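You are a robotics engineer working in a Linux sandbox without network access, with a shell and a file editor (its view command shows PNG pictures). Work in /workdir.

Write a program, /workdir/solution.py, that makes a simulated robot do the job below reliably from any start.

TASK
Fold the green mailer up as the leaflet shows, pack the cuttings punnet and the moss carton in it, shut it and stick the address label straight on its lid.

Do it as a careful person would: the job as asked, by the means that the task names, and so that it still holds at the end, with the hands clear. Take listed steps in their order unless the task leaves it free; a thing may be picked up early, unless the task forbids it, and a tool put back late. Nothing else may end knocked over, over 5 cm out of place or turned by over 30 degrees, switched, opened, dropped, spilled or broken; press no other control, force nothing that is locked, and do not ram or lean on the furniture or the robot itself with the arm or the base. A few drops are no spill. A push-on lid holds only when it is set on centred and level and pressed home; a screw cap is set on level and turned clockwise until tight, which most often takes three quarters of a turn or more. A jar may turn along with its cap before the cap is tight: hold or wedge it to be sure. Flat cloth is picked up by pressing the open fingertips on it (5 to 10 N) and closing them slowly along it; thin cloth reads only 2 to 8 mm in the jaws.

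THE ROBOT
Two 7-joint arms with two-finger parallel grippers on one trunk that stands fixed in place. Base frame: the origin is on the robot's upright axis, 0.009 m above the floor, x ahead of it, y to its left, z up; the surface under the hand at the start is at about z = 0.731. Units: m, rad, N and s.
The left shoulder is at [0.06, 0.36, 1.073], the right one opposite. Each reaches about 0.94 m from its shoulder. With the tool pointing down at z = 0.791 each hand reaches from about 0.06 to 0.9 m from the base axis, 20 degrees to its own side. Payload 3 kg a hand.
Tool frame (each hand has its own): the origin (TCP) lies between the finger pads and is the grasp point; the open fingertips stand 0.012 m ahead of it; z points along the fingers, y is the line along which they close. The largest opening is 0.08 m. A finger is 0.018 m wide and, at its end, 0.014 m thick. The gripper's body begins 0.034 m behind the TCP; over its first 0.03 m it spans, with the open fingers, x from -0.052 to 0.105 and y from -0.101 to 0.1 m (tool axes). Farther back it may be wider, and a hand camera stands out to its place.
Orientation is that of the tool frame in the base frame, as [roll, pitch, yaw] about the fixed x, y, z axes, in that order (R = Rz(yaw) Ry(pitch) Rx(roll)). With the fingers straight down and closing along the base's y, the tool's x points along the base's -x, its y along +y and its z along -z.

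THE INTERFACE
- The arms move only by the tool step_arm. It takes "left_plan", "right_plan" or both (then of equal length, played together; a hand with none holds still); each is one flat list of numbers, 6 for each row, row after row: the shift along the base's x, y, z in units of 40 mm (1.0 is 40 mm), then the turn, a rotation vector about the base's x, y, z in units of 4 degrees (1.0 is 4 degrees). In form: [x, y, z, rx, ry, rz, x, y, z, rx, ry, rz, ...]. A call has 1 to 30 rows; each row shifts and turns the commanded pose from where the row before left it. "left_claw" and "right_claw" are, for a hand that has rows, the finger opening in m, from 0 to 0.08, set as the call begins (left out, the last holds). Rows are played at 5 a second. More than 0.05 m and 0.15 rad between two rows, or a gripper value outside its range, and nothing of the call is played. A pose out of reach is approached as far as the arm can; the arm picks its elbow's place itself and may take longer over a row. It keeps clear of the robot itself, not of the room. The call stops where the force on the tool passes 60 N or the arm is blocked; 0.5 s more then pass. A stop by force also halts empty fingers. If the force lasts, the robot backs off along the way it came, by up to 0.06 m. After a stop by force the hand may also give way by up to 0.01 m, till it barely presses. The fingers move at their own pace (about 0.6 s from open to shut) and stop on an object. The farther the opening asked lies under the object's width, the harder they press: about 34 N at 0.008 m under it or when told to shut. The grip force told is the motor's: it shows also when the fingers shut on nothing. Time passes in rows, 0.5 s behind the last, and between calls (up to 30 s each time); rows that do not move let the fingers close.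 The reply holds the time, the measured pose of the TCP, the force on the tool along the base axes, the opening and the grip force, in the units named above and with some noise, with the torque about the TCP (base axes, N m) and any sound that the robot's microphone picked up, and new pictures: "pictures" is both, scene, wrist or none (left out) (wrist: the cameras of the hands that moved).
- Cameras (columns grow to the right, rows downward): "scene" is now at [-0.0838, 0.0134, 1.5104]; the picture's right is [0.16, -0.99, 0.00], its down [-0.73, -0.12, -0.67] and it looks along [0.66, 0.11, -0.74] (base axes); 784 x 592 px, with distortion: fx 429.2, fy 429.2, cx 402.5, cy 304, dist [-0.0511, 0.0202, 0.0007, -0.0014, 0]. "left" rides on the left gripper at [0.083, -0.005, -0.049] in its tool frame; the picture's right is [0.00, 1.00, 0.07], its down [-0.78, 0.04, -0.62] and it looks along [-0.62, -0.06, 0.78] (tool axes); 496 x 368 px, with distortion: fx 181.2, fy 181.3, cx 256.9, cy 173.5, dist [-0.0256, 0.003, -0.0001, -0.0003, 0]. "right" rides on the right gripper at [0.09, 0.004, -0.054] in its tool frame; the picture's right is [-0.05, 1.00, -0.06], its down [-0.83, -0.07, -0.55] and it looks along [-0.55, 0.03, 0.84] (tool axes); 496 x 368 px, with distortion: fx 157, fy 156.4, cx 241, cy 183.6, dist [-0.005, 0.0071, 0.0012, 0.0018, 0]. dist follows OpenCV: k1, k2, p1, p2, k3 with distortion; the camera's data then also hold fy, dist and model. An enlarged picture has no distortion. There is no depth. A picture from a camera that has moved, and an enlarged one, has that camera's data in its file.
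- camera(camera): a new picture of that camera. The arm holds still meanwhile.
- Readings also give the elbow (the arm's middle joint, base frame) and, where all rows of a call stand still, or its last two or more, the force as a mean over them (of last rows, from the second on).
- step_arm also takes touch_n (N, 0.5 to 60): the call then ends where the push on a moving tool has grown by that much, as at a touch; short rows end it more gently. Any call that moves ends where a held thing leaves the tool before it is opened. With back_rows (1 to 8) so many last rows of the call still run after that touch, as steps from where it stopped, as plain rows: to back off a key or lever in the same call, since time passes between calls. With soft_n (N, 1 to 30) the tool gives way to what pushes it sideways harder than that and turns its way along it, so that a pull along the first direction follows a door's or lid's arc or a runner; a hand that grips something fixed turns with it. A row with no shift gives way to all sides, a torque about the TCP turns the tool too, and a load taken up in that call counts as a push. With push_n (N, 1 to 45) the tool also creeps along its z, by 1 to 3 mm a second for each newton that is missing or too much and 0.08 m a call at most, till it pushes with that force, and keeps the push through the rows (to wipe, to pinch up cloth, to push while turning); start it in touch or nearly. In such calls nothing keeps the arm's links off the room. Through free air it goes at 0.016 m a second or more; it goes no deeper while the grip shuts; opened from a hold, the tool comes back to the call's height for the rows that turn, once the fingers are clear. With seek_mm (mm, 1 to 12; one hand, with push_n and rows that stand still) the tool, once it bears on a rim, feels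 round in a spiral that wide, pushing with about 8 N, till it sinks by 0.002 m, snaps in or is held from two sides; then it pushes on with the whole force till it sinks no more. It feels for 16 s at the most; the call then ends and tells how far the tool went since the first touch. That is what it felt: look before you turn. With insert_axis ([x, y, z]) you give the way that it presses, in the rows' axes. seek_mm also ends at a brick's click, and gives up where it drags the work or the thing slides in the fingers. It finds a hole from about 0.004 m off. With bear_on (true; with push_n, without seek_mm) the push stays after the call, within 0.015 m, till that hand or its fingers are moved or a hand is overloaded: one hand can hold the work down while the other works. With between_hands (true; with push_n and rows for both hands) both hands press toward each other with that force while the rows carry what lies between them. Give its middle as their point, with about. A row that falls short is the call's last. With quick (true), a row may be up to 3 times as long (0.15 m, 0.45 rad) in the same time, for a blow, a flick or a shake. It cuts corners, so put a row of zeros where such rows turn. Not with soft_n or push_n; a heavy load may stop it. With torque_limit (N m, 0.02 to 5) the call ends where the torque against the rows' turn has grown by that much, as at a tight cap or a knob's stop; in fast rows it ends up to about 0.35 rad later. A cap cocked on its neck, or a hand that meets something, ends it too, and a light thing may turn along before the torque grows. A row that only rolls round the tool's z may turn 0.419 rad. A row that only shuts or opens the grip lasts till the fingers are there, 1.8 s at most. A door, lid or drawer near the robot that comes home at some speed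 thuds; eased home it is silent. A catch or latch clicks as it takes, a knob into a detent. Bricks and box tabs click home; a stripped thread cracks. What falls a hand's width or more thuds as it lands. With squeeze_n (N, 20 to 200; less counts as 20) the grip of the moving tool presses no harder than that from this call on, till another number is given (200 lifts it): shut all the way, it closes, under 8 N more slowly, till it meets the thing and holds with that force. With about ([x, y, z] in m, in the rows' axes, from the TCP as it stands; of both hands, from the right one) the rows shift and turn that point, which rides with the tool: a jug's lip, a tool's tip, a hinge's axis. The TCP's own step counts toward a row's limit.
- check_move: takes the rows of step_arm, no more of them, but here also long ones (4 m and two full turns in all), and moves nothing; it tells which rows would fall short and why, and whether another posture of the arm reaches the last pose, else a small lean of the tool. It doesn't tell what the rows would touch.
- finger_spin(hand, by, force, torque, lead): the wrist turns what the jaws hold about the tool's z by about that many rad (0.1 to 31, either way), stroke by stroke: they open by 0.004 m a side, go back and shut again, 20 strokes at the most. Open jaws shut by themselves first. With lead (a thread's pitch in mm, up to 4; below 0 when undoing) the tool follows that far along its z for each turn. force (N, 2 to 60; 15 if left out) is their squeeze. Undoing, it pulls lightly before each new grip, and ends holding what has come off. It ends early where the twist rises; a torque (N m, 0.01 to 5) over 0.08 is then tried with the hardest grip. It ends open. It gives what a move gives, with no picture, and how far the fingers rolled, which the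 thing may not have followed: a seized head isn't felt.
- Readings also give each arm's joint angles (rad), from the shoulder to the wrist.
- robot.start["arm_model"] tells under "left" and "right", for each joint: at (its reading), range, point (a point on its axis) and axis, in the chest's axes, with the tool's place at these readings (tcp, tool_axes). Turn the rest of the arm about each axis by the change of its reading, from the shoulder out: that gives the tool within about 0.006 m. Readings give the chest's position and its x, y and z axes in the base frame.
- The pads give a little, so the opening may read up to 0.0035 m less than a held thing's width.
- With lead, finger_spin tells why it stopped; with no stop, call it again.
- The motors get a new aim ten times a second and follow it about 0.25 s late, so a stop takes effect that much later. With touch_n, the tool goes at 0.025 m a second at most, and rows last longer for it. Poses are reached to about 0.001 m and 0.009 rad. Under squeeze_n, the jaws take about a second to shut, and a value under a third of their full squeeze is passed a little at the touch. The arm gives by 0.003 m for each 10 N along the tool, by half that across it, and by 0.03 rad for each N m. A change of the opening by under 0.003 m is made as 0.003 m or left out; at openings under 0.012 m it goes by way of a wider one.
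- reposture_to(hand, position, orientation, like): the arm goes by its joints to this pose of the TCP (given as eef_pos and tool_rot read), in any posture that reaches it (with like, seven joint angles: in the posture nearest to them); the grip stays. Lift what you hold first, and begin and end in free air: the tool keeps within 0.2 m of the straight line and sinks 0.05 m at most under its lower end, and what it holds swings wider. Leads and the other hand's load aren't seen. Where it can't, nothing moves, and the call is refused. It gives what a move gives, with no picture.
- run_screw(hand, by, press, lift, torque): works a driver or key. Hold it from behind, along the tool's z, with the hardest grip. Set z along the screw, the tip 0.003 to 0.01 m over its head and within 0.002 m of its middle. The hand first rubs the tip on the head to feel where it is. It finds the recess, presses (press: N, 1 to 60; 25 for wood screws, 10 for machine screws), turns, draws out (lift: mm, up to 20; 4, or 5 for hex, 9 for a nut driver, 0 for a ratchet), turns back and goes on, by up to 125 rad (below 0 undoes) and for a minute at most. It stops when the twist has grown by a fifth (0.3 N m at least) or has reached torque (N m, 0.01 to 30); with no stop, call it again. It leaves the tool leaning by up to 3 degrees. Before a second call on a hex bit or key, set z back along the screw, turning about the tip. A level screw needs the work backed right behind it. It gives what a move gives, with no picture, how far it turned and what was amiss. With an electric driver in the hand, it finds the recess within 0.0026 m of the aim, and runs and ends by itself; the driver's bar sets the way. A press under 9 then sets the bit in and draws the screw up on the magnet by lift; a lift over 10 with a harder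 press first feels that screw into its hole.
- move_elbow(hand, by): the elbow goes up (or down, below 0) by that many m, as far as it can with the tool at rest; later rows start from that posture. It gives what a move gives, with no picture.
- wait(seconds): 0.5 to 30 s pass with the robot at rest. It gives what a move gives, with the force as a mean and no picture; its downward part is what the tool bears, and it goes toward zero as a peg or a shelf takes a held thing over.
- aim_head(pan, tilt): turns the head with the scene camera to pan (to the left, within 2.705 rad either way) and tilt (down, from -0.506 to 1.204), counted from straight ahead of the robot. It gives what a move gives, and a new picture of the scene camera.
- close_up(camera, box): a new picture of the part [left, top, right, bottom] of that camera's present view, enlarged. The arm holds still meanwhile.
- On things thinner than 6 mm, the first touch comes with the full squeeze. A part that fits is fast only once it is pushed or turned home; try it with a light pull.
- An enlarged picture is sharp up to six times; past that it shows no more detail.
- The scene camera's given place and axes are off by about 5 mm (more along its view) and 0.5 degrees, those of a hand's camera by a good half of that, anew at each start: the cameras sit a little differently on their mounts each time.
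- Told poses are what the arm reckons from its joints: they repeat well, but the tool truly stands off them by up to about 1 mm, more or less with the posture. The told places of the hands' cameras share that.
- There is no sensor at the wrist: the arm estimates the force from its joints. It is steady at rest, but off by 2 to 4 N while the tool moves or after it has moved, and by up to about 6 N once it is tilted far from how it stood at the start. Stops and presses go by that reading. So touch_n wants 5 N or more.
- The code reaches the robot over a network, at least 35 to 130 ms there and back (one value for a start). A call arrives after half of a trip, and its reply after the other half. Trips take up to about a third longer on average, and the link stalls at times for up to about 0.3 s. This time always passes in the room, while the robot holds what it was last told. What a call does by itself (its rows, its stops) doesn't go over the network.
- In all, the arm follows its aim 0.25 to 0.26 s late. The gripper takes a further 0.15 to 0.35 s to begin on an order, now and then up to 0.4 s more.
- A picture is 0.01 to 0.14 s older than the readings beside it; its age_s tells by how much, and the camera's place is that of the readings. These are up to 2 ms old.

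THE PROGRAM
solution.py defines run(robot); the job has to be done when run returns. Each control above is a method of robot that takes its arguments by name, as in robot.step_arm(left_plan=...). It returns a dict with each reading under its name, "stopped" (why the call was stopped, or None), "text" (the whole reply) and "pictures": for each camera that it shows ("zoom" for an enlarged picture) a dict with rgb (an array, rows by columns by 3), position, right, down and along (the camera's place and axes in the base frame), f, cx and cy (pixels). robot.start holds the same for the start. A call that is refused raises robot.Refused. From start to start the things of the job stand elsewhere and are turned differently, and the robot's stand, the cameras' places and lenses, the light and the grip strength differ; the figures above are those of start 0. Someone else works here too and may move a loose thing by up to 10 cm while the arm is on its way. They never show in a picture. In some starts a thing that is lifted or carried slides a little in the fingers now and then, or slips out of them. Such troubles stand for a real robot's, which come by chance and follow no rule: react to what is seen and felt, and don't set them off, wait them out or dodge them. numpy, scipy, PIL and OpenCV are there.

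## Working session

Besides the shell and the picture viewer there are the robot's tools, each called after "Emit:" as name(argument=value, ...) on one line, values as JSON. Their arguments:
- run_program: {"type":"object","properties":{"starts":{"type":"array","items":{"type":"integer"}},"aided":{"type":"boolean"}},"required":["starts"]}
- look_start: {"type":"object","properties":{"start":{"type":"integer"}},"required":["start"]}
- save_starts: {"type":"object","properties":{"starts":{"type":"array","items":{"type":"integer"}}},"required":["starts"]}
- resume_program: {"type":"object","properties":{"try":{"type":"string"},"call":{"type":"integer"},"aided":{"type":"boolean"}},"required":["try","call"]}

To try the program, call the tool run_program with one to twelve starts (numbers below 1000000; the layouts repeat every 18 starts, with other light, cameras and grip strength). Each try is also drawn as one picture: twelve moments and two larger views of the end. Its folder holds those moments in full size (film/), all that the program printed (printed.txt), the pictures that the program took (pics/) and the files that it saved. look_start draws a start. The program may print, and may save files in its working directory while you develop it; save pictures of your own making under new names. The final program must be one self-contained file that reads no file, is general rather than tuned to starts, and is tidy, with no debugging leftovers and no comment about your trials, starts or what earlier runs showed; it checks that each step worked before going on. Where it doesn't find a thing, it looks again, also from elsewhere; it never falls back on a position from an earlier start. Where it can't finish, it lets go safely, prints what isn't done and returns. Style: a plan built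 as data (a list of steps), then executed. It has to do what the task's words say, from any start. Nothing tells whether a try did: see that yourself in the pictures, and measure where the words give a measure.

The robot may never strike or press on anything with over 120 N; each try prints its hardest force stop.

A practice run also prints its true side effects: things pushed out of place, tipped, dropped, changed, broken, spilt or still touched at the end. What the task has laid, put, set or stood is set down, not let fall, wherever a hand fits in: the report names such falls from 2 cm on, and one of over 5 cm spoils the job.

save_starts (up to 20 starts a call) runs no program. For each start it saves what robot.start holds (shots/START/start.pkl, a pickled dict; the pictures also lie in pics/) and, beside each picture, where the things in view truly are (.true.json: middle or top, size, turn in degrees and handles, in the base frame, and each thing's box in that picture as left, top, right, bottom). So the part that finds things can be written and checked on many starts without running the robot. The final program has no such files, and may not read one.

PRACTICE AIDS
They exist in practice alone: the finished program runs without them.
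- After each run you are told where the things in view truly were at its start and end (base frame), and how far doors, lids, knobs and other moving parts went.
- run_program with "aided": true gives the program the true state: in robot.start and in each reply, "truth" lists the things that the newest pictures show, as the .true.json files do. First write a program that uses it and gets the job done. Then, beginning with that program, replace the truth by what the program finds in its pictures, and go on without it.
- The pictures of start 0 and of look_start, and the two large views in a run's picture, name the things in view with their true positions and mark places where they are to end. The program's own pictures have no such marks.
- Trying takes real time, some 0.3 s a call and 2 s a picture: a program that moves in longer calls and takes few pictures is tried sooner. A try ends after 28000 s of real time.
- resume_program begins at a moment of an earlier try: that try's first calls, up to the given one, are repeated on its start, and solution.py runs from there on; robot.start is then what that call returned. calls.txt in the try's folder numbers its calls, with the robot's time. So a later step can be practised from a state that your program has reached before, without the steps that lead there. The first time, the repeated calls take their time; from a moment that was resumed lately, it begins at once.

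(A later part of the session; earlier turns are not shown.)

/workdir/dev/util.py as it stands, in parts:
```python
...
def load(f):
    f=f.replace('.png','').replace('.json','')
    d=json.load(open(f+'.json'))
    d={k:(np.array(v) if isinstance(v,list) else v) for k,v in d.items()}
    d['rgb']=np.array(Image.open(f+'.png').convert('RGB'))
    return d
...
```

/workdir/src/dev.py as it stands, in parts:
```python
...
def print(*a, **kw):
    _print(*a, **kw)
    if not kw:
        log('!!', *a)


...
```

```bash
cd /workdir && sed -n 1,330p src/e_steps.py
```

```text
# ---------------------------------------------------------------- holding the mailer

def sideways(hand, lean=78):
    """Axes of a hand that points at the mailer's end almost level, its camera on top."""
    return tool(outward(hand) + 180, lean_x=SIDE[hand] * lean)


def hold_panel(job, hand, y):
    """Presses a flat panel onto the table with a hand that leans back, out of the other one's way."""
    touching = job.box.pose(SIDE[hand] * 34, y, CARD + 5.5, turn('z', -SIDE[hand] * 18) @ tool(FRONT, lean_y=38))
    job.arms.go(hand, raised(touching, 40))
    job.arms.go(hand, raised(touching, 6), speed=STEADY)
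    job.arms.go(hand, raised(touching, -8), speed=SLOW)


def hold_base(job, hand):
    job.park(hand, FRONT, jaws=64)
    hold_panel(job, hand, 15)


def hold_back_wall(job, hand):
    hold_panel(job, hand, 78)


def hold_flap(job, hand):
    """Presses the flat side flap on this hand's side onto the table."""
    job.park(hand, jaws=70)
    touching = job.box.pose(SIDE[hand] * 166, 0, CARD + 3.6, tool(outward(hand), lean_x=SIDE[hand] * 24))
    job.arms.go(hand, raised(touching, 100), raised(touching, 60))
    job.arms.go(hand, raised(touching, 6), speed=STEADY)
    job.arms.go(hand, raised(touching, -10), speed=SLOW)


def hold_front(job, hand):
    """Takes the front wall between the fingers, which sets it upright and the mailer square to the hand."""
    arms, side = job.arms, SIDE[hand]
    job.park(OTHER[hand], FRONT)
    job.park(hand, jaws=44)
    job.look()
    pose = job.box.pose(side * 42, -HALF_DEPTH, 50, tool(outward(hand), side * 45))
    wide = shifted(pose, job.box.axes @ [0, -8, 0])
    arms.go(hand, raised(backed(wide, 40), 50), backed(wide, 40))
    arms.go(hand, wide, speed=STEADY)
    arms.go(hand, pose, speed=SLOW, jaws=16)
    if not 1 < arms.grip(hand, 0) < 6:
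        raise Trouble('the front wall is not between the fingers')


def shove(job, hand, distance):
    """Pushes the box along by its side wall with both fingertips, which also sets it square to the hand."""
    def at(x, z):
        return job.box.pose(SIDE[hand] * x, -8, z, sideways(hand))

    job.arms.go(hand, at(113, 89), at(113, 59), jaws=54)
    job.box = job.box.moved(-SIDE[hand] * distance)
    job.arms.go(hand, at(91.5, 59), speed=STEADY / 2)
    job.arms.go(hand, at(97, 59), at(97, 81), speed=STEADY)


def hold_end(job, hand):
    """Pushes the finished side wall to a known place, then presses on its narrow top, clear of the lid's way."""
    job.park(OTHER[hand])
    job.park(hand, FRONT - SIDE[hand] * 30)
    job.look({'lid': (-70, 90)})
    shove(job, hand, 5)
    touching = job.box.pose(SIDE[hand] * 85.5, -8, 75, sideways(hand))
    job.arms.go(hand, raised(touching, 6), speed=STEADY)
    job.arms.go(hand, raised(touching, -8), speed=SLOW)


def put_back(job, hand):
    """Slides the mailer back to the folding place under an eased hold, and gives up the hold if the fingers have slipped."""
    now = job.arms.aim[hand]
    if astray(job.box, job.station) > 12:
        goal = job.station.pose(*job.box.local(now[0]), job.box.axes.T @ now[1])
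        job.arms.go(hand, raised(now, 6), raised(goal, 6), speed=STEADY / 2)
        job.arms.go(hand, goal, speed=SLOW)
        job.box = job.station
        job.look()
        if astray(job.box, job.station) > 10:
            job.take_hold()


def recover(job, how, hand):
    """Finds the half-folded mailer again after a mishap, and fetches it if it is far from the folding place."""
    job.park('left')
    job.look(dict.fromkeys(WAY, (0, 100)))
    if astray(job.box, job.station) > 30:
        how, hand = (how, hand) if how is hold_front else (hold_flap, 'left')
        job.take_hold(how, hand)
        put_back(job, hand)
        job.take_hold()


# ---------------------------------------------------------------- folding

LID_HINGE = vec(52.5, 64.5)
SETTLING = 10
SHUT = 80
WAY = {'front wall': -1, 'back wall': 1}
UNLATCHED = [(0, 0, 0), (25, 0, 0), (50, 0, 0), (50, 56, 37)]
LID_STATES = [{'lid': lid, 'tuck flap': flap} for lid, flap in ((90, 90), (68, 100), (52, 60))]


def pusher(job, hand, x, corner, way, below, lean, aside):
    """Pose of a shut hand whose side lies against a card's edge (y, z) from the front (-1) or from behind (+1)."""
    camera, half = (0, FINGER) if hand == 'right' else (FRONT, 9)
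    if hand == 'right':
        aside = max(aside, 20 * job.stretch(hand))
    out, z = half * heading(-lean) - below * heading(90 - lean)
    return job.box.pose(x, corner[0] + way * out, corner[1] + z, tool(camera, aside, way * lean))


def wall_point(way, angle, reach):
    """The point (y, z) on the outer face of the front (-1) or back (+1) wall that lies this far from its hinge."""
    return (vec(HALF_DEPTH, CARD / 2) + reach * heading(angle) + CARD / 2 * heading(angle - 90)) * [way, 1]


def scoop(job, hand, wall, angle):
    """Lifts the overhanging front edge with the side of the fingers, so that the mailer bends at this wall's crease."""
    arms, hinge = job.arms, vec(-WAY[wall] * HALF_DEPTH, 0)
    edge = wall_point(1, job.angles['front wall'], WALL) - hinge
    first = azimuth(edge)

    def at(bend, overlap):
        corner = ((np.linalg.norm(edge) - overlap) * heading(bend) + hinge) * [-1, 1]
        return pusher(job, hand, 67, corner, -1, 15, 15 + corner[1] / 20, 8 if wall == 'back wall' else 0)

    arms.go(hand, raised(at(first, -14), 110), at(first, -14))
    arms.go(hand, *[at(bend, 5) for bend in sweep(first, angle)], speed=STEADY)
    arms.wait(4)
    arms.go(hand, *[at(bend, 5) for bend in sweep(angle, first + 20, 10)], at(first + 15, -20), speed=2 * STEADY)
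    arms.go(hand, raised(arms.aim[hand], 50))


def crease_walls(job, hand):
    """Gives the front and the back wall a first bend, so that a finger can get under them."""
    walls = dict.fromkeys(WAY, (0, 55))
    job.park(hand, jaws=0)
    job.look(walls)
    if job.angles['front wall'] < 25:
        scoop(job, hand, 'front wall', 75)
        job.look(walls)
        job.check('front wall', 25)
    if job.angles['back wall'] < 15:
        job.take_hold(hold_back_wall, OTHER[hand])
        job.look(walls)
        scoop(job, hand, 'back wall', 77)
    # Once it is let go, the lid's weight tips the mailer back, which takes the flaps a little away from the edge.
    job.take_hold()
    job.box = job.box.moved(0, 8)
    job.park(OTHER[hand], FRONT, jaws=0)
    job.take_hold(hold_flap, hand)
    job.look(walls)
    job.check('back wall', 15)


def raise_wall(job, hand, wall):
    """Folds the creased wall well over and holds it there, so that it springs back to nearly upright."""
    arms, way = job.arms, WAY[wall]
    length, x, leans, aside = (WALL + LID + TUCK, -20, (0, 15), -20) if way > 0 else (WALL, 45, (15, 0), 0)

    def at(angle, reach, below):
        lean = np.interp(angle, [45, 100], leans)
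        if angle > 90 - lean:
            reach, below = reach - below, 0
        return pusher(job, hand, x, wall_point(way, angle, reach), way, below, lean, np.interp(angle, [45, 100], [0, aside]))

    job.park(hand, FRONT if way > 0 else None, jaws=0)
    job.look({wall: (0, 100)})
    job.check(wall, 15)
    rest = job.angles[wall]
    beside = at(min(rest, 50), length + 14, 15)
    arms.go(hand, raised(beside, 90), beside)
    arms.go(hand, *[at(a, length - np.interp(a, [min(rest, 50), 70], [4, 1]), 15) for a in sweep(min(rest, 50), 126)],
            at(126, 52, 0), speed=2 * STEADY)
    arms.go(hand, at(132, 52, 0), at(140, 52, 0), at(150, 52, 0), speed=SLOW)
    arms.wait(SETTLING)
    arms.go(hand, at(126, 52, 0), *[at(a, length, 15) for a in sweep(122, 66, 10)], speed=2 * STEADY)
    arms.go(hand, raised(arms.aim[hand], 60))
    job.park(hand)
    job.look({wall: (20, 100)})
    job.check(wall, 68)


def fold_ears(job, hand):
    """Takes each ear at this end round, low down so that its wall stays up, then holds both in till they settle."""
    arms, side, ears = job.arms, SIDE[hand], (hand + ' front ear', hand + ' back ear')

    def at(x, y):
        lean = np.interp(x, [86, 119], [55, 44])
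        return job.box.pose(side * x, y, np.interp(x, [86, 119, 130, 146], [23, 13, 13, 18]), sideways(hand, lean))

    def take_round(way, offset):
        """The finger's side that pushes the ear lies so far inward of the fingertips' middle."""
        arc = (128, 38), (119, 25), (110, 17), (102, 14)
        arms.go(hand, *[at(x, way * (y + offset)) for x, y in arc], speed=STEADY / 2)
        arms.wait(5)
        arms.go(hand, at(146, way * 20), speed=2 * STEADY)

    job.park(hand, FRONT - side * 30, jaws=80)
    job.look()
    arms.go(hand, raised(at(150, 30), 70), at(146, 40))
    arms.go(hand, at(128, 40), speed=STEADY)
    arms.grip(hand, 26)
    take_round(1, -13)
    arms.go(hand, *[at(146, -82)] * 3, jaws=0)
    arms.go(hand, at(130, -82), speed=STEADY)
    take_round(-1, FINGER)
    arms.go(hand, *[at(146, 0)] * 4, jaws=80)
    arms.go(hand, at(116, 0), speed=STEADY)
    arms.grip(hand, 52)
    arms.go(hand, at(86, 0), at(61, 0), speed=STEADY / 2)
    arms.wait(SETTLING)
    arms.go(hand, at(86, 0), at(100, 0), speed=STEADY / 2)
    arms.go(hand, at(146, 0), raised(at(150, 0), 70))
    job.look(dict.fromkeys(ears, (0, 110)))
    for ear in ears:
        job.check(ear, 70)


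def right_back_wall(job, hand):
    """Nudges the back wall forward, since a crease stays where it was last pushed to."""
    arms = job.arms

    def at(angle):
        return pusher(job, hand, -20, wall_point(1, angle, WALL + LID + TUCK), 1, 20, 0, 0)

    job.park(hand, FRONT, jaws=0)
    arms.go(hand, raised(arms.aim[hand], 110), raised(at(58), 90), at(58))
    arms.go(hand, *map(at, sweep(58, 94)), *map(at, sweep(94, 76)), speed=2 * STEADY)
    arms.go(hand, raised(at(76), 60))
    job.angles['back wall'] = 86


def roll_side(job, hand):
    """Raises the side wall at this end and rolls its inner half over the ears till its tab clicks into the base."""
    arms, side, holder = job.arms, SIDE[hand], OTHER[hand]
    creases = [hand + ' ' + crease for crease in ('outer wall', 'wall top', 'inner wall')]
    apart = job.stretch('right') * {'left': 5, 'right': -12}[hand]

    def latched():
        if 'click' in arms.heard:
            job.angles.update(dict.fromkeys(creases, 90))
        return job.angles[creases[2]] == 90

    def at(corner, lean, offset, skew=0):
        """The pose in which the point of the fingertips that lies so far inward of their middle is at (x, z)."""
        x, z = corner + offset * heading(-lean)
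        return job.box.pose(side * x, -20 - skew / 2, z, tool(FRONT - side * skew, side * lean, apart))

    def lifting(angle, overlap):
        lean = np.interp(angle, [0, 30], [10, 20])
        edge = vec(HALF_LENGTH, 0) + (SIDE_FLAP - overlap) * heading(angle)
        corner = edge - np.interp(angle, [0, 90], [14, 20]) * heading(90 - lean)
        return at(np.maximum(corner, [0, 6.5]), lean, FINGER, np.interp(angle, [40, 80], [15, 0]))

    def propping(angle):
        return at(vec(HALF_LENGTH + 2, 0) + (68 - angle / 5) * heading(angle), 54 - angle / 4, -47 / 2)

    def rolling(angle, rock=0):
        hinge = vec(HALF_LENGTH, WALL + CARD / 2) + 7 * heading(90 + angle / 2)
        corner = hinge + np.interp(angle, [120, 160], [37, 33]) * heading(90 + angle) + CARD / 2 * heading(angle)
        lean = np.interp(angle, [100, 160], [20, 0]) + rock
        jaws = (HALF_LENGTH + CARD / 2 - corner[0]) / heading(lean)[0] if angle > 90 else 47
        return at(corner, lean, jaws / 2 + np.interp(angle, [20, 70], [FINGER, 0])), jaws

    if latched():
        return
    job.look({'front wall': (85, 95)}, [dict(zip(creases, bends)) for bends in UNLATCHED])
    if job.angles[creases[1]] < 15:
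        # Tilting the mailer a little lifts the flat flap's end enough for a finger to get under it.
        pivot, tilt = job.box.world([-side * HALF_LENGTH, 0, 0]), spin(job.box.axes @ [0, -side * 4.5, 0])
        flat = arms.aim[holder]
        arms.go(holder, (pivot + tilt @ (flat[0] - pivot), tilt @ flat[1]), speed=SLOW)
        arms.go(hand, raised(lifting(9, -14), 60), jaws=0)
        arms.go(hand, lifting(9, -14), speed=STEADY)
        arms.go(hand, *[lifting(a, 4) for a in sweep(9, 30)], speed=STEADY)
        arms.move({hand: [lifting(a, 4) for a in sweep(33, 100)], holder: [flat]}, STEADY)
        arms.go(hand, rolling(10)[0], jaws=47)
        arms.go(hand, *[rolling(a)[0] for a in sweep(10, 94)], speed=STEADY / 2)
    else:
        arms.go(hand, raised(backed(propping(38), 30), 80), backed(propping(38), 30), jaws=47)
        arms.go(hand, *map(propping, sweep(38, 90)), speed=STEADY)
    arms.go(hand, rolling(100)[0], speed=STEADY / 2)
    for angle in (120, 135, 150):
        pose, jaws = rolling(angle)
        arms.go(hand, pose, pose, speed=STEADY, jaws=jaws)
    arms.go(hand, *[rolling(165)[0]] * 4, jaws=0)
    if arms.opening(hand) > 30:
        raise Trouble('the wall does not fold between the fingers')
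    pose, _ = rolling(180)
    for rock in (8, 9, 10, 11, 12, 12, 12, 12):
        # Rocking the grip lifts the tab over the floor; in a light grip the fingers' roots then press it into its slot.
        arms.go(hand, *[rolling(180, rock * part)[0] for part in (0, 0, 0.5, 1, 0.5, 0)], jaws=0)
        if arms.opening(hand) < 11:
            arms.grip(hand, 7)
            arms.go(hand, raised(pose, -10), raised(pose, -10), speed=SLOW)
        if latched():
            break
    arms.grip(hand, 30)
    arms.go(hand, raised(pose, 55), speed=2 * STEADY)
    arms.grip(hand, 0)
    arms.go(hand, raised(pose, 42), speed=STEADY)
    arms.go(hand, raised(pose, 27), speed=SLOW, touch_n=15)
    arms.go(hand, raised(pose, 70))
    if not latched():
        raise Trouble('the tab did not click')


def fold_wing(job, hand):
    """Pushes the wing round with one finger and squeezes it against the lid till its crease settles."""
    arms, side, wing = job.arms, SIDE[hand], hand + ' lid wing'

    def at(angle):
        reach = 44 if angle <= 90 else 44 - FINGER
        x, y = vec(WING_HINGE, LID_HINGE[0] + 2) + reach * heading(-angle) + CARD / 2 * heading(90 - angle)
        jaws = 52 if angle < 120 else LID_HINGE[0] + 2 + CARD / 2 - y
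        axes = sideways(hand, np.interp(angle, [45, 120], [68, 78]))
        return job.box.pose(side * (x + 2), y + jaws / 2 + (FINGER if angle <= 90 else 0), 100, axes), jaws

    job.park(hand, FRONT - side * 30, jaws=52)
    job.look()
    behind = shifted(at(0)[0], job.box.axes @ [0, 14, 0])
    arms.go(hand, backed(behind, 90), backed(behind, 30))
    arms.go(hand, behind, speed=2 * STEADY)
    arms.go(hand, *[at(a)[0] for a in (*sweep(0, 90), *sweep(91, 119))], speed=STEADY / 2)
    for angle in (135, 150, 165, 140, 119):
```

```bash
cd /workdir && sed -n 330,620p src/e_steps.py
```

```text
    for angle in (135, 150, 165, 140, 119):
        pose, jaws = at(angle)
        arms.go(hand, pose, pose, speed=STEADY, jaws=jaws)
        if angle > 160:
            arms.wait(SETTLING)
    arms.go(hand, backed(pose, 50), speed=STEADY)
    job.look({wing: (0, 120)})
    job.check(wing, 80)


def draw_near(job, hand):
    """Pushes the box along the table's edge to the packing place."""
    distance = job.box.local(job.packing.origin)[0] - 10
    if distance > 10:
        job.park(OTHER[hand])
        job.park(hand, FRONT - SIDE[hand] * 30)
        job.look()
        shove(job, hand, distance)


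def flap_point(lid, flap, reach):
    """The point (y, z) of the tuck flap this far from its crease; both angles count forward from straight up."""
    return LID_HINGE + LID * heading(90 + lid) + reach * heading(90 + lid + flap)


def open_lid(job, hand):
    """Takes the lid far back by its tuck flap, which creases the flap and makes room for packing."""
    arms = job.arms

    def at(part):
        lid, flap = rest + part * ((-90, 115) - rest)
        point = flap_point(lid, flap, 38)
        return job.box.pose(SIDE[hand] * 20, *point, tool(outward(hand), SIDE[hand] * 20, -lid - flap))

    job.park(hand, jaws=80)
    job.look()
    rest = vec(job.angles['lid'] + job.angles['back wall'] - 90, job.angles['tuck flap'])
    arms.go(hand, raised(arms.aim[hand], 100), backed(at(0), 45))
    arms.go(hand, at(0), speed=STEADY)
    if not 1 < arms.grip(hand, 0) < 6:
        raise Trouble('the tuck flap is not between the fingers')
    arms.go(hand, *map(at, np.linspace(0, 1, 16)), speed=STEADY)
    arms.wait(SETTLING)
    arms.go(hand, *map(at, np.linspace(1, 0.6, 7)), speed=STEADY)
    job.angles.update({'lid': -54, 'tuck flap': 68})
    arms.grip(hand, 40)
    arms.go(hand, backed(arms.aim[hand], 45))
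    job.park(hand)
    job.look({'lid': (-70, 0), 'tuck flap': (0, 90)})
    job.check('lid', -90, -35)


def lift_lid(job, hand):
    """Pushes a lid that has sprung half open back up by the edge of its tuck flap."""
    def at(lid, reach=TUCK - 4):
        return pusher(job, hand, SIDE[hand] * 20, flap_point(lid, 62, reach), -1, 20, 15, 20)

    job.park(hand, jaws=0)
    job.arms.go(hand, raised(at(56, TUCK + 18), 80), at(56, TUCK + 18))
    job.arms.go(hand, *map(at, sweep(56, -50)), speed=STEADY)
    job.arms.wait(SETTLING)
    job.arms.go(hand, *map(at, sweep(-50, 25)), speed=STEADY)
    job.park(hand)
    job.look({'lid': (-50, 90)})


def shut_lid(job, hand):
    """Brings the lid over by its tuck flap, which the front finger curls inside the front wall, and presses it home."""
    arms, jaws = job.arms, 55

    def at(corner, lean, offset):
        """The pose in which the point of the fingertips that lies so far in front of their middle is at (y, z)."""
        y, z = corner + offset * heading(lean) + 3 * heading(90 + lean)
        far = job.stretch(hand) * np.interp(y, [70, 150], [0, 1])
        return job.box.pose(SIDE[hand] * (8 + 12 * far), y, z, tool(outward(hand), SIDE[hand] * (20 + 12 * far), -lean))

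    def curling(lid):
        flap = np.interp(lid, [max(rest, -30), 40], [62, 112])
        outer = FINGER if lid + flap < 90 else 0
        corner = flap_point(lid, flap, 31 + outer) + CARD / 2 * heading(lid + flap)
        return at(corner, np.interp(lid, [-50, -30], [25, 15]), jaws / 2 + outer)

    job.take_hold(hold_end, OTHER[hand])
    if job.angles['lid'] > 15:
        lift_lid(job, hand)
    rest = min(job.angles['lid'] - 5, 15)
    behind = shifted(curling(rest), job.box.axes @ [0, 12, 0])
    arms.go(hand, raised(arms.aim[hand], 80), shifted(behind, job.box.axes @ [90, 0, 30]), jaws=jaws)
    arms.go(hand, behind, speed=2 * STEADY)
    arms.go(hand, *map(curling, sweep(rest, 30, 4)), speed=STEADY)
    if arms.go(hand, *map(curling, sweep(30, 64, 4)), speed=STEADY / 3, touch_n=25):
        raise Trouble('the lid is caught on something')
    for opening, corner in ((jaws, (12, 78)), (63, (10.5, 77)), (71, (8.5, 75))):
        arms.go(hand, at(vec(*corner), 0, -opening / 2), speed=SLOW, jaws=opening)
    job.take_hold()
    home = at(vec(6, WALL + CARD), 0, -opening / 2)
    arms.go(hand, home, raised(home, -6), speed=SLOW)
    arms.wait(SETTLING)
    arms.go(hand, raised(home, 14), speed=SLOW)
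    job.park(hand)
    job.look({'lid': (30, 90)}, LID_STATES)
    job.check('lid', SHUT)


# ---------------------------------------------------------------- packing and labelling

DEEPEST = 22
LABEL_PLACE = vec(22, 0, WALL + CARD)
PEELING, PINNING = tool(180, lean_y=-57), turn('z', 45) @ tool(0, 30)
PINNING_ROOM = rim(oblong(0, 121, 0, 122))


def set_down(job, hand, way, goal):
    """Carries what the hand holds to the goal and leaves it there; if it clings to a finger, a new grip frees it."""
    arms, eyes, width = job.arms, job.eyes, job.arms.opening(hand)
    arms.go(hand, way[0], speed=STEADY, carrying=True)
    arms.go(hand, *way[1:], raised(goal, 130), raised(goal, 70), speed=2 * STEADY, carrying=True)
    arms.go(hand, raised(goal, 10), speed=STEADY / 2, carrying=True)
    arms.go(hand, goal, speed=SLOW, carrying=True)
    top = Frame(raised(goal, 6)[0], azimuth(goal[1][:, 0]))
    for _ in range(4):
        arms.grip(hand, width + 10)
        before = eyes.take(hand)
        arms.go(hand, raised(goal, 8), speed=SLOW)
        if not eyes.rode_along(before, eyes.take(hand), top, grid(np.arange(-10, 45), np.arange(-18, 19))):
            break
        arms.go(hand, goal, speed=SLOW)
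        arms.grip(hand, 0)
    arms.go(hand, raised(goal, 70), speed=STEADY)


def way_to_box(job, name, start, middle):
    """The right hand's poses that take the thing, whose middle lies so far along the hand's x, to above the box's end.

    The way leads low over the table in front of the feeder, and rises where it comes near that.
    """
    bench, feeder = job.bench, job.shapes('feeder')
    load = np.vstack([rim(LOOKS[name].shapes[0][0]) + (middle, 0), OPEN_FINGERS])
    behind = Frame(job.places['feeder'].world([0, 45, 0]), bench.frame.yaw), oblong(-20, 20, 90, 300)
    high, low = bench.clearance([behind] + [(job.box, part) for part in OPEN_BOX]), bench.clearance(feeder)
    end = Frame(job.box.world([170 - middle, 0, 0]), wrapped(job.box.yaw, ROLL_MIDDLE['right']))

    def toll(hand):
        lacks = (15 - high(hand, HAND_BODY), min(20 - low(hand, load), 40) / 6, 50 - bench.inset(hand, [(middle, 0)])[0],
                 (330 - gap(hand, SHOULDER['right'])) / 2)
        return np.maximum(lacks, 0).sum() / 4

    places = route(start, toll, lambda hand: 1.3 * (np.hypot(gap(hand, end), 2 * (hand.yaw - end.yaw)) - 20), 16, 7.9)
    return [*(hand.pose(0, 0, np.interp(low(hand, load), [5, 15], [110, 45]), tool(0)) for hand in (*places, end)),
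            end.pose(0, 0, 150, tool(0))]


def fetch(job, hand, name, seat):
    """Takes the thing by its long sides and sets it down on this seat, or back on the table if the way is barred."""
    arms, height = job.arms, LOOKS[name].height
    room = job.bench.clearance(job.shapes('feeder') + [(job.box, part) for part in OPEN_BOX])
    place = hover(job, name, lambda seen: grasp_frame(room, seen))
    make_room(job, name, flat=False)
    if job.places[name] is not place:
        place = hover(job, name, lambda seen: grasp_frame(room, seen))
    frame = grasp_frame(room, place)
    grasp, middle = frame.pose(0, 0, height - 12, tool(0)), frame.local(place.origin)[0]
    way = way_to_box(job, name, frame, middle)
    arms.go(hand, *arms.flight(hand, raised(grasp, 90)), raised(grasp, 45))
    if arms.go(hand, grasp, speed=STEADY / 2, touch_n=8):
        raise Trouble('the fingers came down on something')
    arms.grip(hand, 0, squeeze_n=20)
    if not 30 < arms.grip(hand, 0) < 52:
        arms.grip(hand, 76)
        raise Trouble('the %s is not between the fingers' % name)
    try:
        set_down(job, hand, way, seat.pose(-middle, 0, max(height - 12, DEEPEST - job.box.local(seat.origin)[2]), tool(0)))
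    except Trouble:
        under = Frame([*arms.aim[hand][0][:2], place.origin[2]], azimuth(arms.aim[hand][1][:, 0]))
        if arms.grip(hand, 0) > 30:
            arms.go(hand, under.pose(0, 0, 150, tool(0)), speed=STEADY, carrying=True)
            set_down(job, hand, arms.flight(hand, raised(grasp, 140)), grasp)
        else:
            job.places[name] = under
        raise
    job.places[name] = seat


def pack(job, hand, name):
    """Lays the thing in the middle of the box, on what is there already, and nudges it if it has slid in the fingers."""
    arms = job.arms
    seat = job.box.moved(0, 2, CARD + sum(LOOKS[below].height for below in ITEMS[:ITEMS.index(name)]))
    if gap(job.places[name], seat) > 60:
        fetch(job, hand, name, seat)
    for _ in range(3):
        arms.go(hand, *arms.flight(hand, job.box.pose(-10, -10, 150, tool(0))), jaws=76, squeeze_n=200)
        lying = job.eyes.find(job.eyes.take(hand), name, seat, (35, 30), on_table=False)
        if lying is None:
            job.stand_aside(hand)
            job.search_table(name)
            raise Trouble('the %s is not in the box' % name)
        off = seat.local(lying.origin)[0]
        if abs(off) < 7:
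            break
        x, y, z = off / 2, seat.local(lying.origin)[1], LOOKS[name].height
        arms.go(hand, seat.pose(x, y, z + 8, tool(0)), speed=STEADY, jaws=10)
        arms.go(hand, *[seat.pose(*place, tool(0)) for place in ((x, y, z - 3), (-x, y, z - 3), (-x, y, z + 8))], speed=SLOW)
        arms.go(hand, raised(arms.aim[hand], 60), speed=STEADY)
    job.park(hand)
    job.look({'lid': (-75, -30)})


def set_clear(job, hand):
    """Slides the shut box off the edge, to where the left arm is not cramped and the right hand has room behind it."""
    room, outline = job.bench.clearance(job.shapes('feeder')), rim(OPEN_BOX[0])

    def tight(frame):
        return max(12 - room(frame, outline), 5 - job.bench.inset(frame, outline).min())

    def lacking(frame):
        return max(430 - gap(frame, SHOULDER['left']), 12 - room(frame, PINNING_ROOM), tight(frame))

    def toll(frame):
        return max(0, tight(frame)) + abs(frame.yaw - job.box.yaw)

    for _ in range(5):
        job.park(hand)
        job.look()
        if lacking(job.box) < 3:
            return
        places = route(job.box, toll, lacking, 10, 5)
        slide(job, hand, [place.moved(yaw=outward(hand)) for place in places], WALL + CARD, 3, 60)
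        job.box = places[-1]
    raise Trouble('the box does not follow the fingers')


def stick_label(job, hand):
    """Peels the label off its feeder and lays it on the lid; the other hand pins it so that it leaves the fingers."""
    arms, helper = job.arms, OTHER[hand]
    job.park(hand)
    job.look()
    job.stand_aside(helper)
    feeder = job.places['feeder'].moved(z=LOOKS['feeder'].height)
    label = job.eyes.find(job.eyes.close_up(feeder, 130), 'label', feeder, (40, 40), on_table=False)
    if label is None:
        job.search_table('feeder')
        raise Trouble('the label is not where it was seen')
    arms.go(hand, *arms.flight(hand, label.pose(0, -70, 110, tool(180))), label.pose(0, -65, 60, PEELING), jaws=28)
    arms.go(hand, label.pose(0, -58, 6, PEELING), speed=STEADY)
    arms.go(hand, label.pose(0, -27, 6, PEELING), speed=STEADY / 2)
    arms.grip(hand, 0)
    arms.go(hand, *[label.pose(0, y, z, PEELING) for y, z in ((-32, 12), (-42, 27), (-60, 50))], speed=SLOW)
    lid = job.box.moved(*LABEL_PLACE)
    arms.go(hand, raised(arms.aim[hand], 30), lid.pose(0, -14, 90, PEELING), lid.pose(0, -14, 60, PEELING), speed=2 * STEADY)
    if job.eyes.find(job.eyes.close_up(feeder, 130), 'label', label, (4, 4), on_table=False):
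        raise Trouble('the label is still on its feeder')
    job.park(helper, jaws=0)
    arms.go(hand, *[lid.pose(0, y, z, PEELING) for y, z in ((-14, 44), (-16, 35), (-21, 24), (-25, 14))], speed=SLOW)
    pin = lid.pose(-2, 27, 4.5, turn('y', 8 * job.stretch(helper)) @ PINNING)
    arms.go(helper, (lid.world([130, 90, 85]), pin[1]), raised(pin, 36))
    arms.go(helper, raised(pin, 5), speed=STEADY)
    arms.go(helper, raised(pin, -6), speed=SLOW)
    arms.grip(hand, 8)
    arms.go(hand, lid.pose(0, -29, 16, PEELING), lid.pose(0, -50, 16, PEELING), speed=SLOW)
    arms.go(helper, raised(pin, 12), backed(raised(pin, 12), 45), speed=2 * STEADY)
    job.park(helper)
    job.stand_aside(helper)
    arms.go(hand, lid.pose(0, -40, 50, PEELING), lid.pose(30, 0, 80, tool(180, 35, -25)), lid.pose(0, 20, 90, tool(180)))
    job.park(hand)


def press_label(job, hand):
    """Dabs the label down all over, and sees that it lies straight on a shut lid."""
    def seen():
        job.park(hand, jaws=0)
        job.look()
        lid = job.box.moved(z=LABEL_PLACE[2])
        label = job.eyes.find(job.eyes.close_up(lid, 130), 'label', lid, (70, 40), on_table=False)
        if label is None:
            raise Trouble('the label is not on the lid')
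        return label

    arms, label = job.arms, seen()
    arms.go(hand, label.pose(0, 0, 60, tool(outward(hand))))
    for y, x in itertools.product((24, 0, -24), (0, -16, 16)):
        dab = label.pose(x, y, 0, tool(outward(hand)))
        arms.go(hand, raised(dab, 5), speed=STEADY)
        arms.go(hand, raised(dab, -6), raised(dab, 5), speed=SLOW)
    if abs(wrapped(seen().yaw - job.box.yaw)) > 8:
        raise Trouble('the label is not straight')
    job.check('lid', SHUT)
```

```bash
cd /workdir && cat src/c_bench.py build.sh && cat dev/set.py && cat dev/dryall.sh
```

```text
# ---------------------------------------------------------------- room on the table

def rim(*outlines):
    return np.vstack([along(outline, 12)[0] for outline in outlines])


def gap(a, b):
    return np.linalg.norm((a.origin - b.origin)[:2])


def astray(a, b):
    """How far two frames of the mailer are apart, their turn included."""
    return np.hypot(gap(a, b), 2.5 * wrapped(a.yaw - b.yaw))


# Seen from above: the body of an upright hand, and how far the folding reaches low down and at the feeder's height.
HAND_BODY = rim(oblong(-23, 23, -102, 102), oblong(-52, 105, -15, 15))
LOW_REACH = [oblong(-275, 272, -100, 60), oblong(-145, 145, -130, 285)]
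HIGH_REACH = rim(oblong(0, 245, -141, 141), oblong(0, 286, -60, 60), oblong(0, 355, -80, -5), oblong(-135, 135, 0, 275))


class Bench:
    """A map of the table, in the frame of its front left corner, with all that is not bare top or a thing of the job."""

    FIRST, GRAIN = vec(-300, -300), 3

    def __init__(self, eyes, picture, frame, things):
        self.frame = frame
        points = self.FIRST + self.GRAIN * grid(np.arange(520), np.arange(320))
        view = cv2.GaussianBlur(eyes.top_view(picture, frame, points), (0, 0), 1)
        ground, eye = eyes.ground(picture, frame.world([600, 200, 0])), frame.local(picture.place)
        odd = (bareness(view, ground) < 0.4) | (view[..., 1] < 0.55 * ground[1])
        self.clutter = (odd & (points > (15, 10)).all(axis=2)).astype(np.uint8)
        self.clutter[(points < 200).all(axis=2)] = 0
        known = np.zeros_like(self.clutter)
        for name, place in things.items():
            for outline, _ in LOOKS[name].shapes:
                foot = frame.local(place.world(level(outline)))
                top = eye + (foot - eye) * eye[2] / (eye[2] - LOOKS[name].height)
                paint(known, cv2.convexHull(self.cells(frame, np.vstack([foot, top])[:, :2]))[:, 0], 1)
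        self.clutter[ndimage.distance_transform_edt(known == 0) < 22 / self.GRAIN] = 0
        self.clutter = cv2.morphologyEx(self.clutter, cv2.MORPH_OPEN, np.ones((4, 4)))

    def cells(self, frame, points):
        return ((self.frame.local(frame.world(level(points)))[:, :2] - self.FIRST) / self.GRAIN).astype(np.float32)

    def inset(self, frame, points):
        """How far each of these points lies within the table's front and left edges."""
        return self.frame.local(frame.world(level(points)))[:, :2].min(axis=1)

    def clearance(self, shapes):
        """A function that tells how far points of a frame are from the clutter and from these (frame, outline) shapes."""
        mask = self.clutter.copy()
        for frame, outline in shapes:
            paint(mask, self.cells(frame, outline), 1)
        distance = self.GRAIN * (ndimage.distance_transform_edt(mask == 0) - ndimage.distance_transform_edt(mask))
        return lambda frame, points: sample(distance, self.cells(frame, points)[None]).min()


def route(start, toll, remaining, step, twist):
    """The cheapest chain of frames from this one to one where nothing remains; toll tells what passing a frame costs."""
    queue, seen = [(0, 0, [(0, 0, 0)])], {(0, 0, 0)}

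    def frame(cell):
        return start.moved(step * cell[0], step * cell[1], 0, twist * cell[2])

    while len(seen) < 40000:
        _, cost, chain = heapq.heappop(queue)
        if remaining(frame(chain[-1])) <= 0:
            return [frame(cell) for cell in chain]
        for move in itertools.product((-1, 0, 1), repeat=3):
            cell = tuple(a + b for a, b in zip(chain[-1], move))
            if cell not in seen:
                seen.add(cell)
                total = cost + step * np.linalg.norm(move) * (1 + toll(frame(cell)))
                heapq.heappush(queue, (total + remaining(frame(cell)), total, chain + [cell]))
    raise Trouble('there is no room on the table')
cd /workdir; cat src/[a-f]_*.py > final.py; if [ "$1" = final ]; then cp final.py solution.py; else cat final.py src/x_test.py src/dev.py > solution.py; fi
"""python3 dev/set.py [first=N last=N from=RUN_startS fix=0 tries=N]: builds the dev solution; prints the call to resume from."""
import sys,os,pickle,re
o=dict(a.split('=') for a in sys.argv[1:]); os.system('sh /workdir/build.sh'); s=open('/workdir/solution.py').read(); st=None; first=int(o.get('first',0))
if 'from' in o:
    d=[d for d in pickle.load(open('/workdir/runs/%s/data.pkl'%o['from'],'rb')) if d['kind']=='state' and d['index']==int(o.get('was',first))][0]; st=d['state']; print('resume',o['from'],'call',d['n'],d['step'])
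s=s.replace('FIRST, LAST, STATE = 0, 99, None','FIRST, LAST, STATE = %d, %s, %r\nTRIES = %s'%(first,o.get('last',99),st,o.get('tries','TRIES'))).replace('FIX = True','FIX = %s'%bool(int(o.get('fix',1))))
s=s.replace('TRACE = ()','TRACE = [%s]'%o.get('trace',''))
s=s.replace('JOINTS = ()','JOINTS = [%s]'%o.get('joints',''))
s=s.replace('WITHDRAW = 0','WITHDRAW = %s'%o.get('withdraw',0))
open('/workdir/solution.py','w').write(s)
python3 /workdir/dev/dry.py ${1:-all} 2>&1 | grep -v "slide" | sed 's/ x1[0-9][0-9]//; s/ rep[lr]*//; s/^\([0-9]*\) station.*/L\1/' | grep -v ':$' | sed 's/ the / /; s/ and back walls//' | cut -c1-140 | tr '\n' ' ' | sed 's/  */ /g'; echo
```

```bash
cd /workdir && head -60 runs/062_start140/log.txt | cut -c1-250; cat runs/062_start140/printed.txt | head -20 | cut -c1-300; cat src/dev.py | head -210
```

```text
0 0s STEP 0 find the things | before: 0 0
5 7s   find mailer 001_scene True
14 25s   calib 0.92 None
15 25s   find feeder 005_scene True
16 25s   find punnet 006_scene True
17 25s   find carton 007_scene True
18 25s STEP 1 choose where to work | before: 3 1
18 25s STEP 2 make room at the punnet | before: 0 0
21 36s   find punnet 009_right True
31 48s   find punnet 010_right True
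31 48s STEP 3 make room at the carton | before: 2 7
34 52s   find carton 011_right True
44 65s   find carton 012_right True
44 65s STEP 4 bring the mailer to the edge | before: 3 8
50 73s   look 013 0.88  
60 88s   look 016 0.79  
64 91s   look 019 0.84  
69 98s   > stopped in row 5 (left hand): the force on the tool passed its limit a
69 98s !! Could not bring the mailer to the edge: stopped in row 5 (left hand): the force on the tool passed its limit at 60 N (the readings are from after the stop); the commanded pose is now the measured one
81 122s   look 022 0.83  
86 130s   > stopped in row 5 (left hand): the force on the tool passed its limit a
86 130s !! Could not bring the mailer to the edge: stopped in row 5 (left hand): the force on the tool passed its limit at 66 N (the readings are from after the stop); the commanded pose is now the measured one
100 156s   look 025 0.87  
104 158s   look 028 0.87  
114 170s   look 031 0.87  
114 170s STEP 5 tune the cameras | before: 21 3
132 197s   calib 0.92 None
132 197s STEP 6 crease the front and back walls | before: 2 2
142 212s   look 041 0.79  
150 227s   look 044 0.73  fw=30? 
157 235s   look 047 0.76  
173 267s   look 050 0.87  fw=40? bw=26? 
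173 267s STEP 7 put the creased mailer in place | before: 27 22
173 267s STEP 8 raise the back wall | before: 0 0
178 270s   look 053 0.88  
189 304s   look 056 0.83  bw=84? 
189 304s STEP 9 raise the front wall | before: 13 23
200 319s   look 059 0.75  l=4? 
211 345s   look 062 0.78  fw=85? bw=73? 
211 345s STEP 10 put the walled mailer in place | before: 31 11
216 349s   look 065 0.80  
216 349s STEP 11 fold the right ears in | before: 28 2
221 354s   look 068 0.80  
242 404s   look 071 0.73  fw=71? bw=67? rfe=86? rbe=89? 
242 404s STEP 12 fold the left ears in | before: 29 3
253 425s   look 074 0.83  
274 476s   look 077 0.78  lfe=89? lbe=89? 
274 476s STEP 13 set the back wall upright | before: 4 23
279 490s STEP 14 roll the right wall in | before: 2 20
287 501s   look 080 0.85  bw=86? 
294 509s   look 083 0.79  fw=89? 
310 540s   > heard: click
316 548s STEP 15 roll the left wall in | before: 4 23
325 562s   look 086 0.83  row=90? rwt=90? riw=90? 
332 569s   look 089 0.82  
349 600s   > heard: click
355 609s STEP 16 fold the left wing | before: 23 5
360 612s   look 092 0.75  l=0? low=90? lwt=90? liw=90? 
373 642s   look 095 0.74  llw=88? 
373 642s STEP 17 put the box in place | before: 4 4
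Could not bring the mailer to the edge: stopped in row 5 (left hand): the force on the tool passed its limit at 60 N (the readings are from after the stop); the commanded pose is now the measured one
Could not bring the mailer to the edge: stopped in row 5 (left hand): the force on the tool passed its limit at 66 N (the readings are from after the stop); the commanded pose is now the measured one
The mailer is folded, packed, shut and labelled.


# ======================================================== dev hooks
import pickle, time
FIX = True
TRACE = ()
JOINTS = ()
WITHDRAW = 0
FIRST, LAST, STATE = 0, 99, None
NAMES = {'mailer': 'green mailer', 'punnet': 'cuttings punnet', 'carton': 'moss carton', 'feeder': 'address label', 'label': 'address label'}
DEV = {'T': {}, 'fresh': set(), 'n': 0, 'pic': 0, 'data': [], 'was': {}, 't': 0, 'fmax': {h: 0 for h in HANDS}}


def log(*a):
    with open('log.txt', 'a') as f:
        print('%d %.0fs' % (DEV['n'], DEV['t']), *a, file=f)


Arms.force = lambda self, hand: vec(*self.readings[hand + '_force'])


def short(k):
    return ''.join(w[0] for w in k.split())


class Listen:
    def __init__(self, robot):
        self.r = robot

    def __getattr__(self, name):
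        f = getattr(self.r, name)
        if name in ('start', 'Refused'):
            return f

        def call(**kw):
            DEV['n'] += 1
            r = f(**kw)
            DEV['t'] = r.get('time_s', DEV['t'])
            if name == 'step_arm':
                DEV['fresh'] = set()
                for h in HANDS:
                    DEV['fmax'][h] = max(DEV['fmax'][h], round(np.linalg.norm(r[h + '_force'])))
            for t in r.get('truth') or []:
                k = t['name'].replace('green mailer ', ''); DEV['T'][k] = t; DEV['fresh'].add(k)
            if r.get('pictures'):
                DEV['pic'] += 1
                for c, p in r['pictures'].items():
                    p['file'] = '%03d_%s' % (DEV['pic'], c)
            for l in r.get('text', '').split('\n'):
                if re.search('heard|out of reach|stopped', l) and 'as was asked' not in l:
                    log('  >', l[:300 if 'reach' in l else 70])
            if DEV.get('index') in JOINTS and name in ('step_arm', 'reposture_to'):
                log('  q', name[:4], *[np.round(r[h + '_joint angles'], 2) for h in HANDS if h + '_plan' in kw or kw.get('hand') == h])
            job = DEV.get('job')
            if name in ('step_arm', 'wait') and DEV.get('index') in TRACE:
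                h = DEV['hand'] = 'right' if 'right_plan' in kw else 'left' if 'left_plan' in kw else DEV.get('hand', 'right')
                now = Arms(None, r); DEV['fresh'] = set()
                for c in (h, OTHER[h]):
                    self.camera(camera=c)
                T, out = DEV['T'], ''
                for k, n in (('green mailer', 'box'), ('cuttings punnet', 'P'), ('moss carton', 'C'), ('address label', 'L')):
                    if k in DEV['fresh'] and (n == 'box' or DEV['index'] > 20):
                        v = np.r_[job.box.local(1000 * vec(*T[k]['centre'])), wrapped(T[k]['yaw'] - job.box.yaw), T[k].get('tilt', 0)].round().astype(int)
                        if np.abs(v - DEV['was'].get(k, v * (n != 'box'))).max() > 1:
                            out += ' %s=%s' % (n, ','.join(map(str, v))); DEV['was'][k] = v
                        DEV['was'].setdefault(k, v)
                for k in job.angles:
                    if k in DEV['fresh'] and abs(T[k]['now'] - DEV['was'].get(k, 0)) > 2.5:
                        DEV['was'][k] = T[k]['now']; out += ' %s=%.0f' % (short(k), T[k]['now'])
                j = lambda v: ','.join('%d' % round(x) for x in v)
                log('p%d' % (DEV['pic'] - 1), h[0], j(job.box.local(now.pose(h)[0])), 'g%.0f' % now.opening(h), 'F' + j(now.force(h) @ job.box.axes), 'o' + j(now.force(OTHER[h]) @ job.box.axes) + out)
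            return r
        return call


def plain(f):
    return f and (f.origin.round(2).tolist(), round(f.yaw, 2))


def keep(kind, **kw):
    DEV['data'].append(dict(kind=kind, n=DEV['n'], step=DEV.get('step'), T={k: dict(v) for k, v in DEV['T'].items()}, fresh=set(DEV['fresh']), **kw))
    pickle.dump(DEV['data'], open('data.pkl', 'wb'))


_find, _look, _fit, _attempt, _run = Eyes.find, Job.look, Eyes.fit, attempt, run


def dev_fit(self, pictures, box, angles, leeway, calibrate=False):
    before = dict(self.errors)
    r = _fit(self, pictures, box, angles, leeway, calibrate)
    DEV['agree'] = r[2]
    if calibrate:
        keep('calib', files=[p.data['file'] for p in pictures], box=plain(box), errors=before)
        t = DEV['T'].get('green mailer')
        log('  calib %.2f' % r[2], t and ((r[0].origin - 1000 * vec(*t['centre'][:2], t['foot_top_z'][0])).round(1), round(wrapped(r[0].yaw - t['yaw']), 1)))
    return r


def dev_find(self, picture, name, area, extent, *a, **kw):
    f, t = _find(self, picture, name, area, extent, *a, **kw), DEV['T'].get(NAMES[name])
    keep('find', file=picture.data['file'], name=name, area=plain(area), extent=extent, errors=dict(self.errors), found=plain(f))
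    log('  find', name, picture.data['file'], bool(f),
        *((f.local(1000 * vec(*t['centre']))[:2].round(), round(wrapped(t['yaw'] - f.yaw, 0, 180))) if f and t else ()))
    return f


def dev_look(self, worked=None, states=({},)):
    prior, angles, failed = plain(self.box), dict(self.angles), None
    try:
        _look(self, worked, states)
    except Trouble as e:
        failed = e
    keep('look', files=['%03d_%s' % (DEV['pic'] - 2 + i, c) for i, c in enumerate(CAMERAS)], box=prior, angles=angles, worked=worked, states=states, errors=dict(self.eyes.errors))
    T, out = DEV['T'], ''
    if 'green mailer' in DEV['fresh']:
        t = T['green mailer']
        d, dy = self.box.local(1000 * vec(*t['centre']))[:2], wrapped(t['yaw'] - self.box.yaw)
        out = 'd=%.1f,%.1f,%.1f%s' % (*d, dy, ' tilt%d' % t['tilt'] if t['tilt'] else '')
        if FIX and (np.abs(d).max() > 2.5 or abs(dy) > 1.5):
            self.box = Frame([*1000 * vec(*t['centre'][:2]), self.box.origin[2]], t['yaw']); out += '!'
    for k in self.angles:
        now = T[k]['now'] if k in DEV['fresh'] else self.angles[k]
        bad = abs(now - self.angles[k]) > 6 and 'top' not in k and 'inner' not in k
        if bad or abs(now - DEV['was'].get(k, 0)) > 4:
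            DEV['was'][k] = now; out += ' %s=%.0f' % (short(k), now) + ('(%.0f)' % self.angles[k] if bad else '' if k in DEV['fresh'] else '?')
        if bad and FIX:
            self.angles[k] = now
    log('  look %03d %.2f' % (DEV['pic'] - 2, DEV['agree']), out, 'FAILED' if failed else '')
    if failed and not (FIX and T):
        raise failed


def attempt(job, step):
    i = PLAN.index(step)
    if not FIRST <= i <= LAST:
        return True
    if i == FIRST and STATE:
        s = STATE; F = lambda p: p and Frame(*p)
        job.box, job.station, job.packing, job.angles = F(s['box']), F(s['station']), F(s['packing']), s['angles']
        job.places = {k: F(v) for k, v in s['places'].items()}; job.eyes.errors = {k: vec(*v) for k, v in s['errors'].items()}
        job.hold = s['hold'] and (globals()[s['hold'][0]], s['hold'][1]); job.arms.aim = {h: (vec(*a[0]), vec(*a[1])) for h, a in s['aim'].items()}
        job.bench = Bench.__new__(Bench); job.bench.frame = F(s['table']); job.bench.clutter = cv2.imdecode(np.frombuffer(s['clutter'], np.uint8), 0)
    DEV['step'], DEV['index'], DEV['job'] = step.name, i, job
    if (i == FIRST or i in (11, 15)) and WITHDRAW:
        if WITHDRAW == 3:
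            h = job.hold[1]; p, a = job.arms.aim[h]; job.arms.go(h, job.box.moved(-20, 40, 0, -9).pose(*job.box.local(p), job.box.axes.T @ a), speed=30)
        job.arms.resync() if WITHDRAW == 1 else None; job.arms.pace = .35; withdraw(job)
        if WITHDRAW > 1:
            try: recover(job, *step.hold)
            except Trouble as t: log('RECOVER', t)
    log('STEP', i, step.name, '| before:', *DEV['fmax'].values()); DEV['fmax'] = {h: 0 for h in HANDS}
    if job.bench:
        keep('state', index=i, state=dict(box=plain(job.box), station=plain(job.station), packing=plain(job.packing), angles={k: round(float(v), 1) for k, v in job.angles.items()},
             places={k: plain(v) for k, v in job.places.items()}, errors={k: v.round(4).tolist() for k, v in job.eyes.errors.items()}, hold=job.hold and (job.hold[0].__name__, job.hold[1]),
             aim={h: (a[0].tolist(), a[1].tolist()) for h, a in job.arms.aim.items()}, table=plain(job.bench.frame), clutter=cv2.imencode('.png', job.bench.clutter)[1].tobytes()))
    return _attempt(job, step)


_go = Arms.go


def dev_go(self, hand, *path, **kw):
    if DEV.get('index') in TRACE and DEV['index'] < 5 and kw.get('speed') == STEADY and len(path) > 3:
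        for i in range(0, len(path), 3):
            _go(self, hand, *path[i:i + 3], **kw)
    else:
        return _go(self, hand, *path, **kw)


Arms.go = dev_go
_withdraw = withdraw


def withdraw(job):
    was, DEV['index'] = DEV['index'], -1
    _withdraw(job)
    DEV['index'] = was


def dev_rode(self, before, after, frame, points):
    first = before.project(frame.world(level(points)), self.errors[before.camera])
    views = sample(before.rgb, first), sample(after.rgb, first), self.top_view(after, frame, points)
    c = np.corrcoef([(view - view.mean(axis=(0, 1))).ravel() for view in views])[0]
    log('  rode', before.data['file'], c[1:].round(2), *[(DEV['job'].box.local(1000 * vec(*DEV['T'][k]['centre'])).round(), DEV['T'][k].get('tilt')) for k in ('cuttings punnet', 'moss carton') if k in DEV['fresh']])
    return _rode(self, before, after, frame, points)


_rode, Eyes.rode_along = Eyes.rode_along, dev_rode
Eyes.find, Job.look, Eyes.fit = dev_find, dev_look, dev_fit
_print = print


def print(*a, **kw):
    _print(*a, **kw)
    if not kw:
        log('!!', *a)


def run(robot):
    robot = Listen(robot)
    if STATE:
        robot.r.start.update(robot.wait(seconds=0.5))
    _run(robot)
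    log('END')
```

```bash
cd /workdir && sed -n 60,90p runs/062_start140/calls.txt | cut -c1-260; python3 - <<'E'
import pickle
d=pickle.load(open('/workdir/runs/062_start140/data.pkl','rb'))
for e in d:
    if e['kind']=='look' and e['n']<120: print(e['n'], e['box'])
    if e['kind']=='state' and e['index']in(4,5): print(e['n'], {k:e['state'][k] for k in('box','station','table')})
E
```

```text
60 88.6 s camera
61 90.8 s step_arm
62 90.8 s camera
63 91.0 s camera
64 91.1 s camera
65 92.6 s step_arm
66 94.0 s step_arm
67 95.8 s step_arm
68 97.0 s step_arm
69 98.5 s step_arm
70 100.1 s step_arm
71 103.5 s step_arm
72 110.2 s step_arm
73 111.4 s step_arm
74 113.0 s step_arm
75 113.8 s step_arm
76 114.6 s step_arm
77 115.4 s step_arm
78 122.0 s step_arm
79 122.1 s camera
80 122.2 s camera
81 122.3 s camera
82 124.5 s step_arm
83 125.9 s step_arm
84 127.6 s step_arm
85 128.8 s step_arm
86 130.4 s step_arm
87 132.0 s step_arm
88 135.4 s step_arm
89 142.0 s step_arm
90 143.2 s step_arm
44 {'box': ([447.18, 317.59, 748.4], -44.54), 'station': ([412.61, 360.18, 748.4], -87.6), 'table': ([261.26, 582.87, 748.4], -77.6)}
50 ([447.18, 317.59, 748.4], -44.54)
60 ([412.61, 360.18, 748.4], -87.6)
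64 ([416.24, 354.56, 748.4], -77.3)
81 ([415.98, 355.11, 748.4], -77.46)
100 ([416.4, 355.19, 748.4], -80.22)
104 ([416.08, 354.53, 748.4], -83.5)
114 ([412.61, 360.18, 748.4], -87.6)
114 {'box': ([414.02, 358.87, 748.4], -86.54), 'station': ([412.61, 360.18, 748.4], -87.6), 'table': ([261.26, 582.87, 748.4], -77.6)}
```

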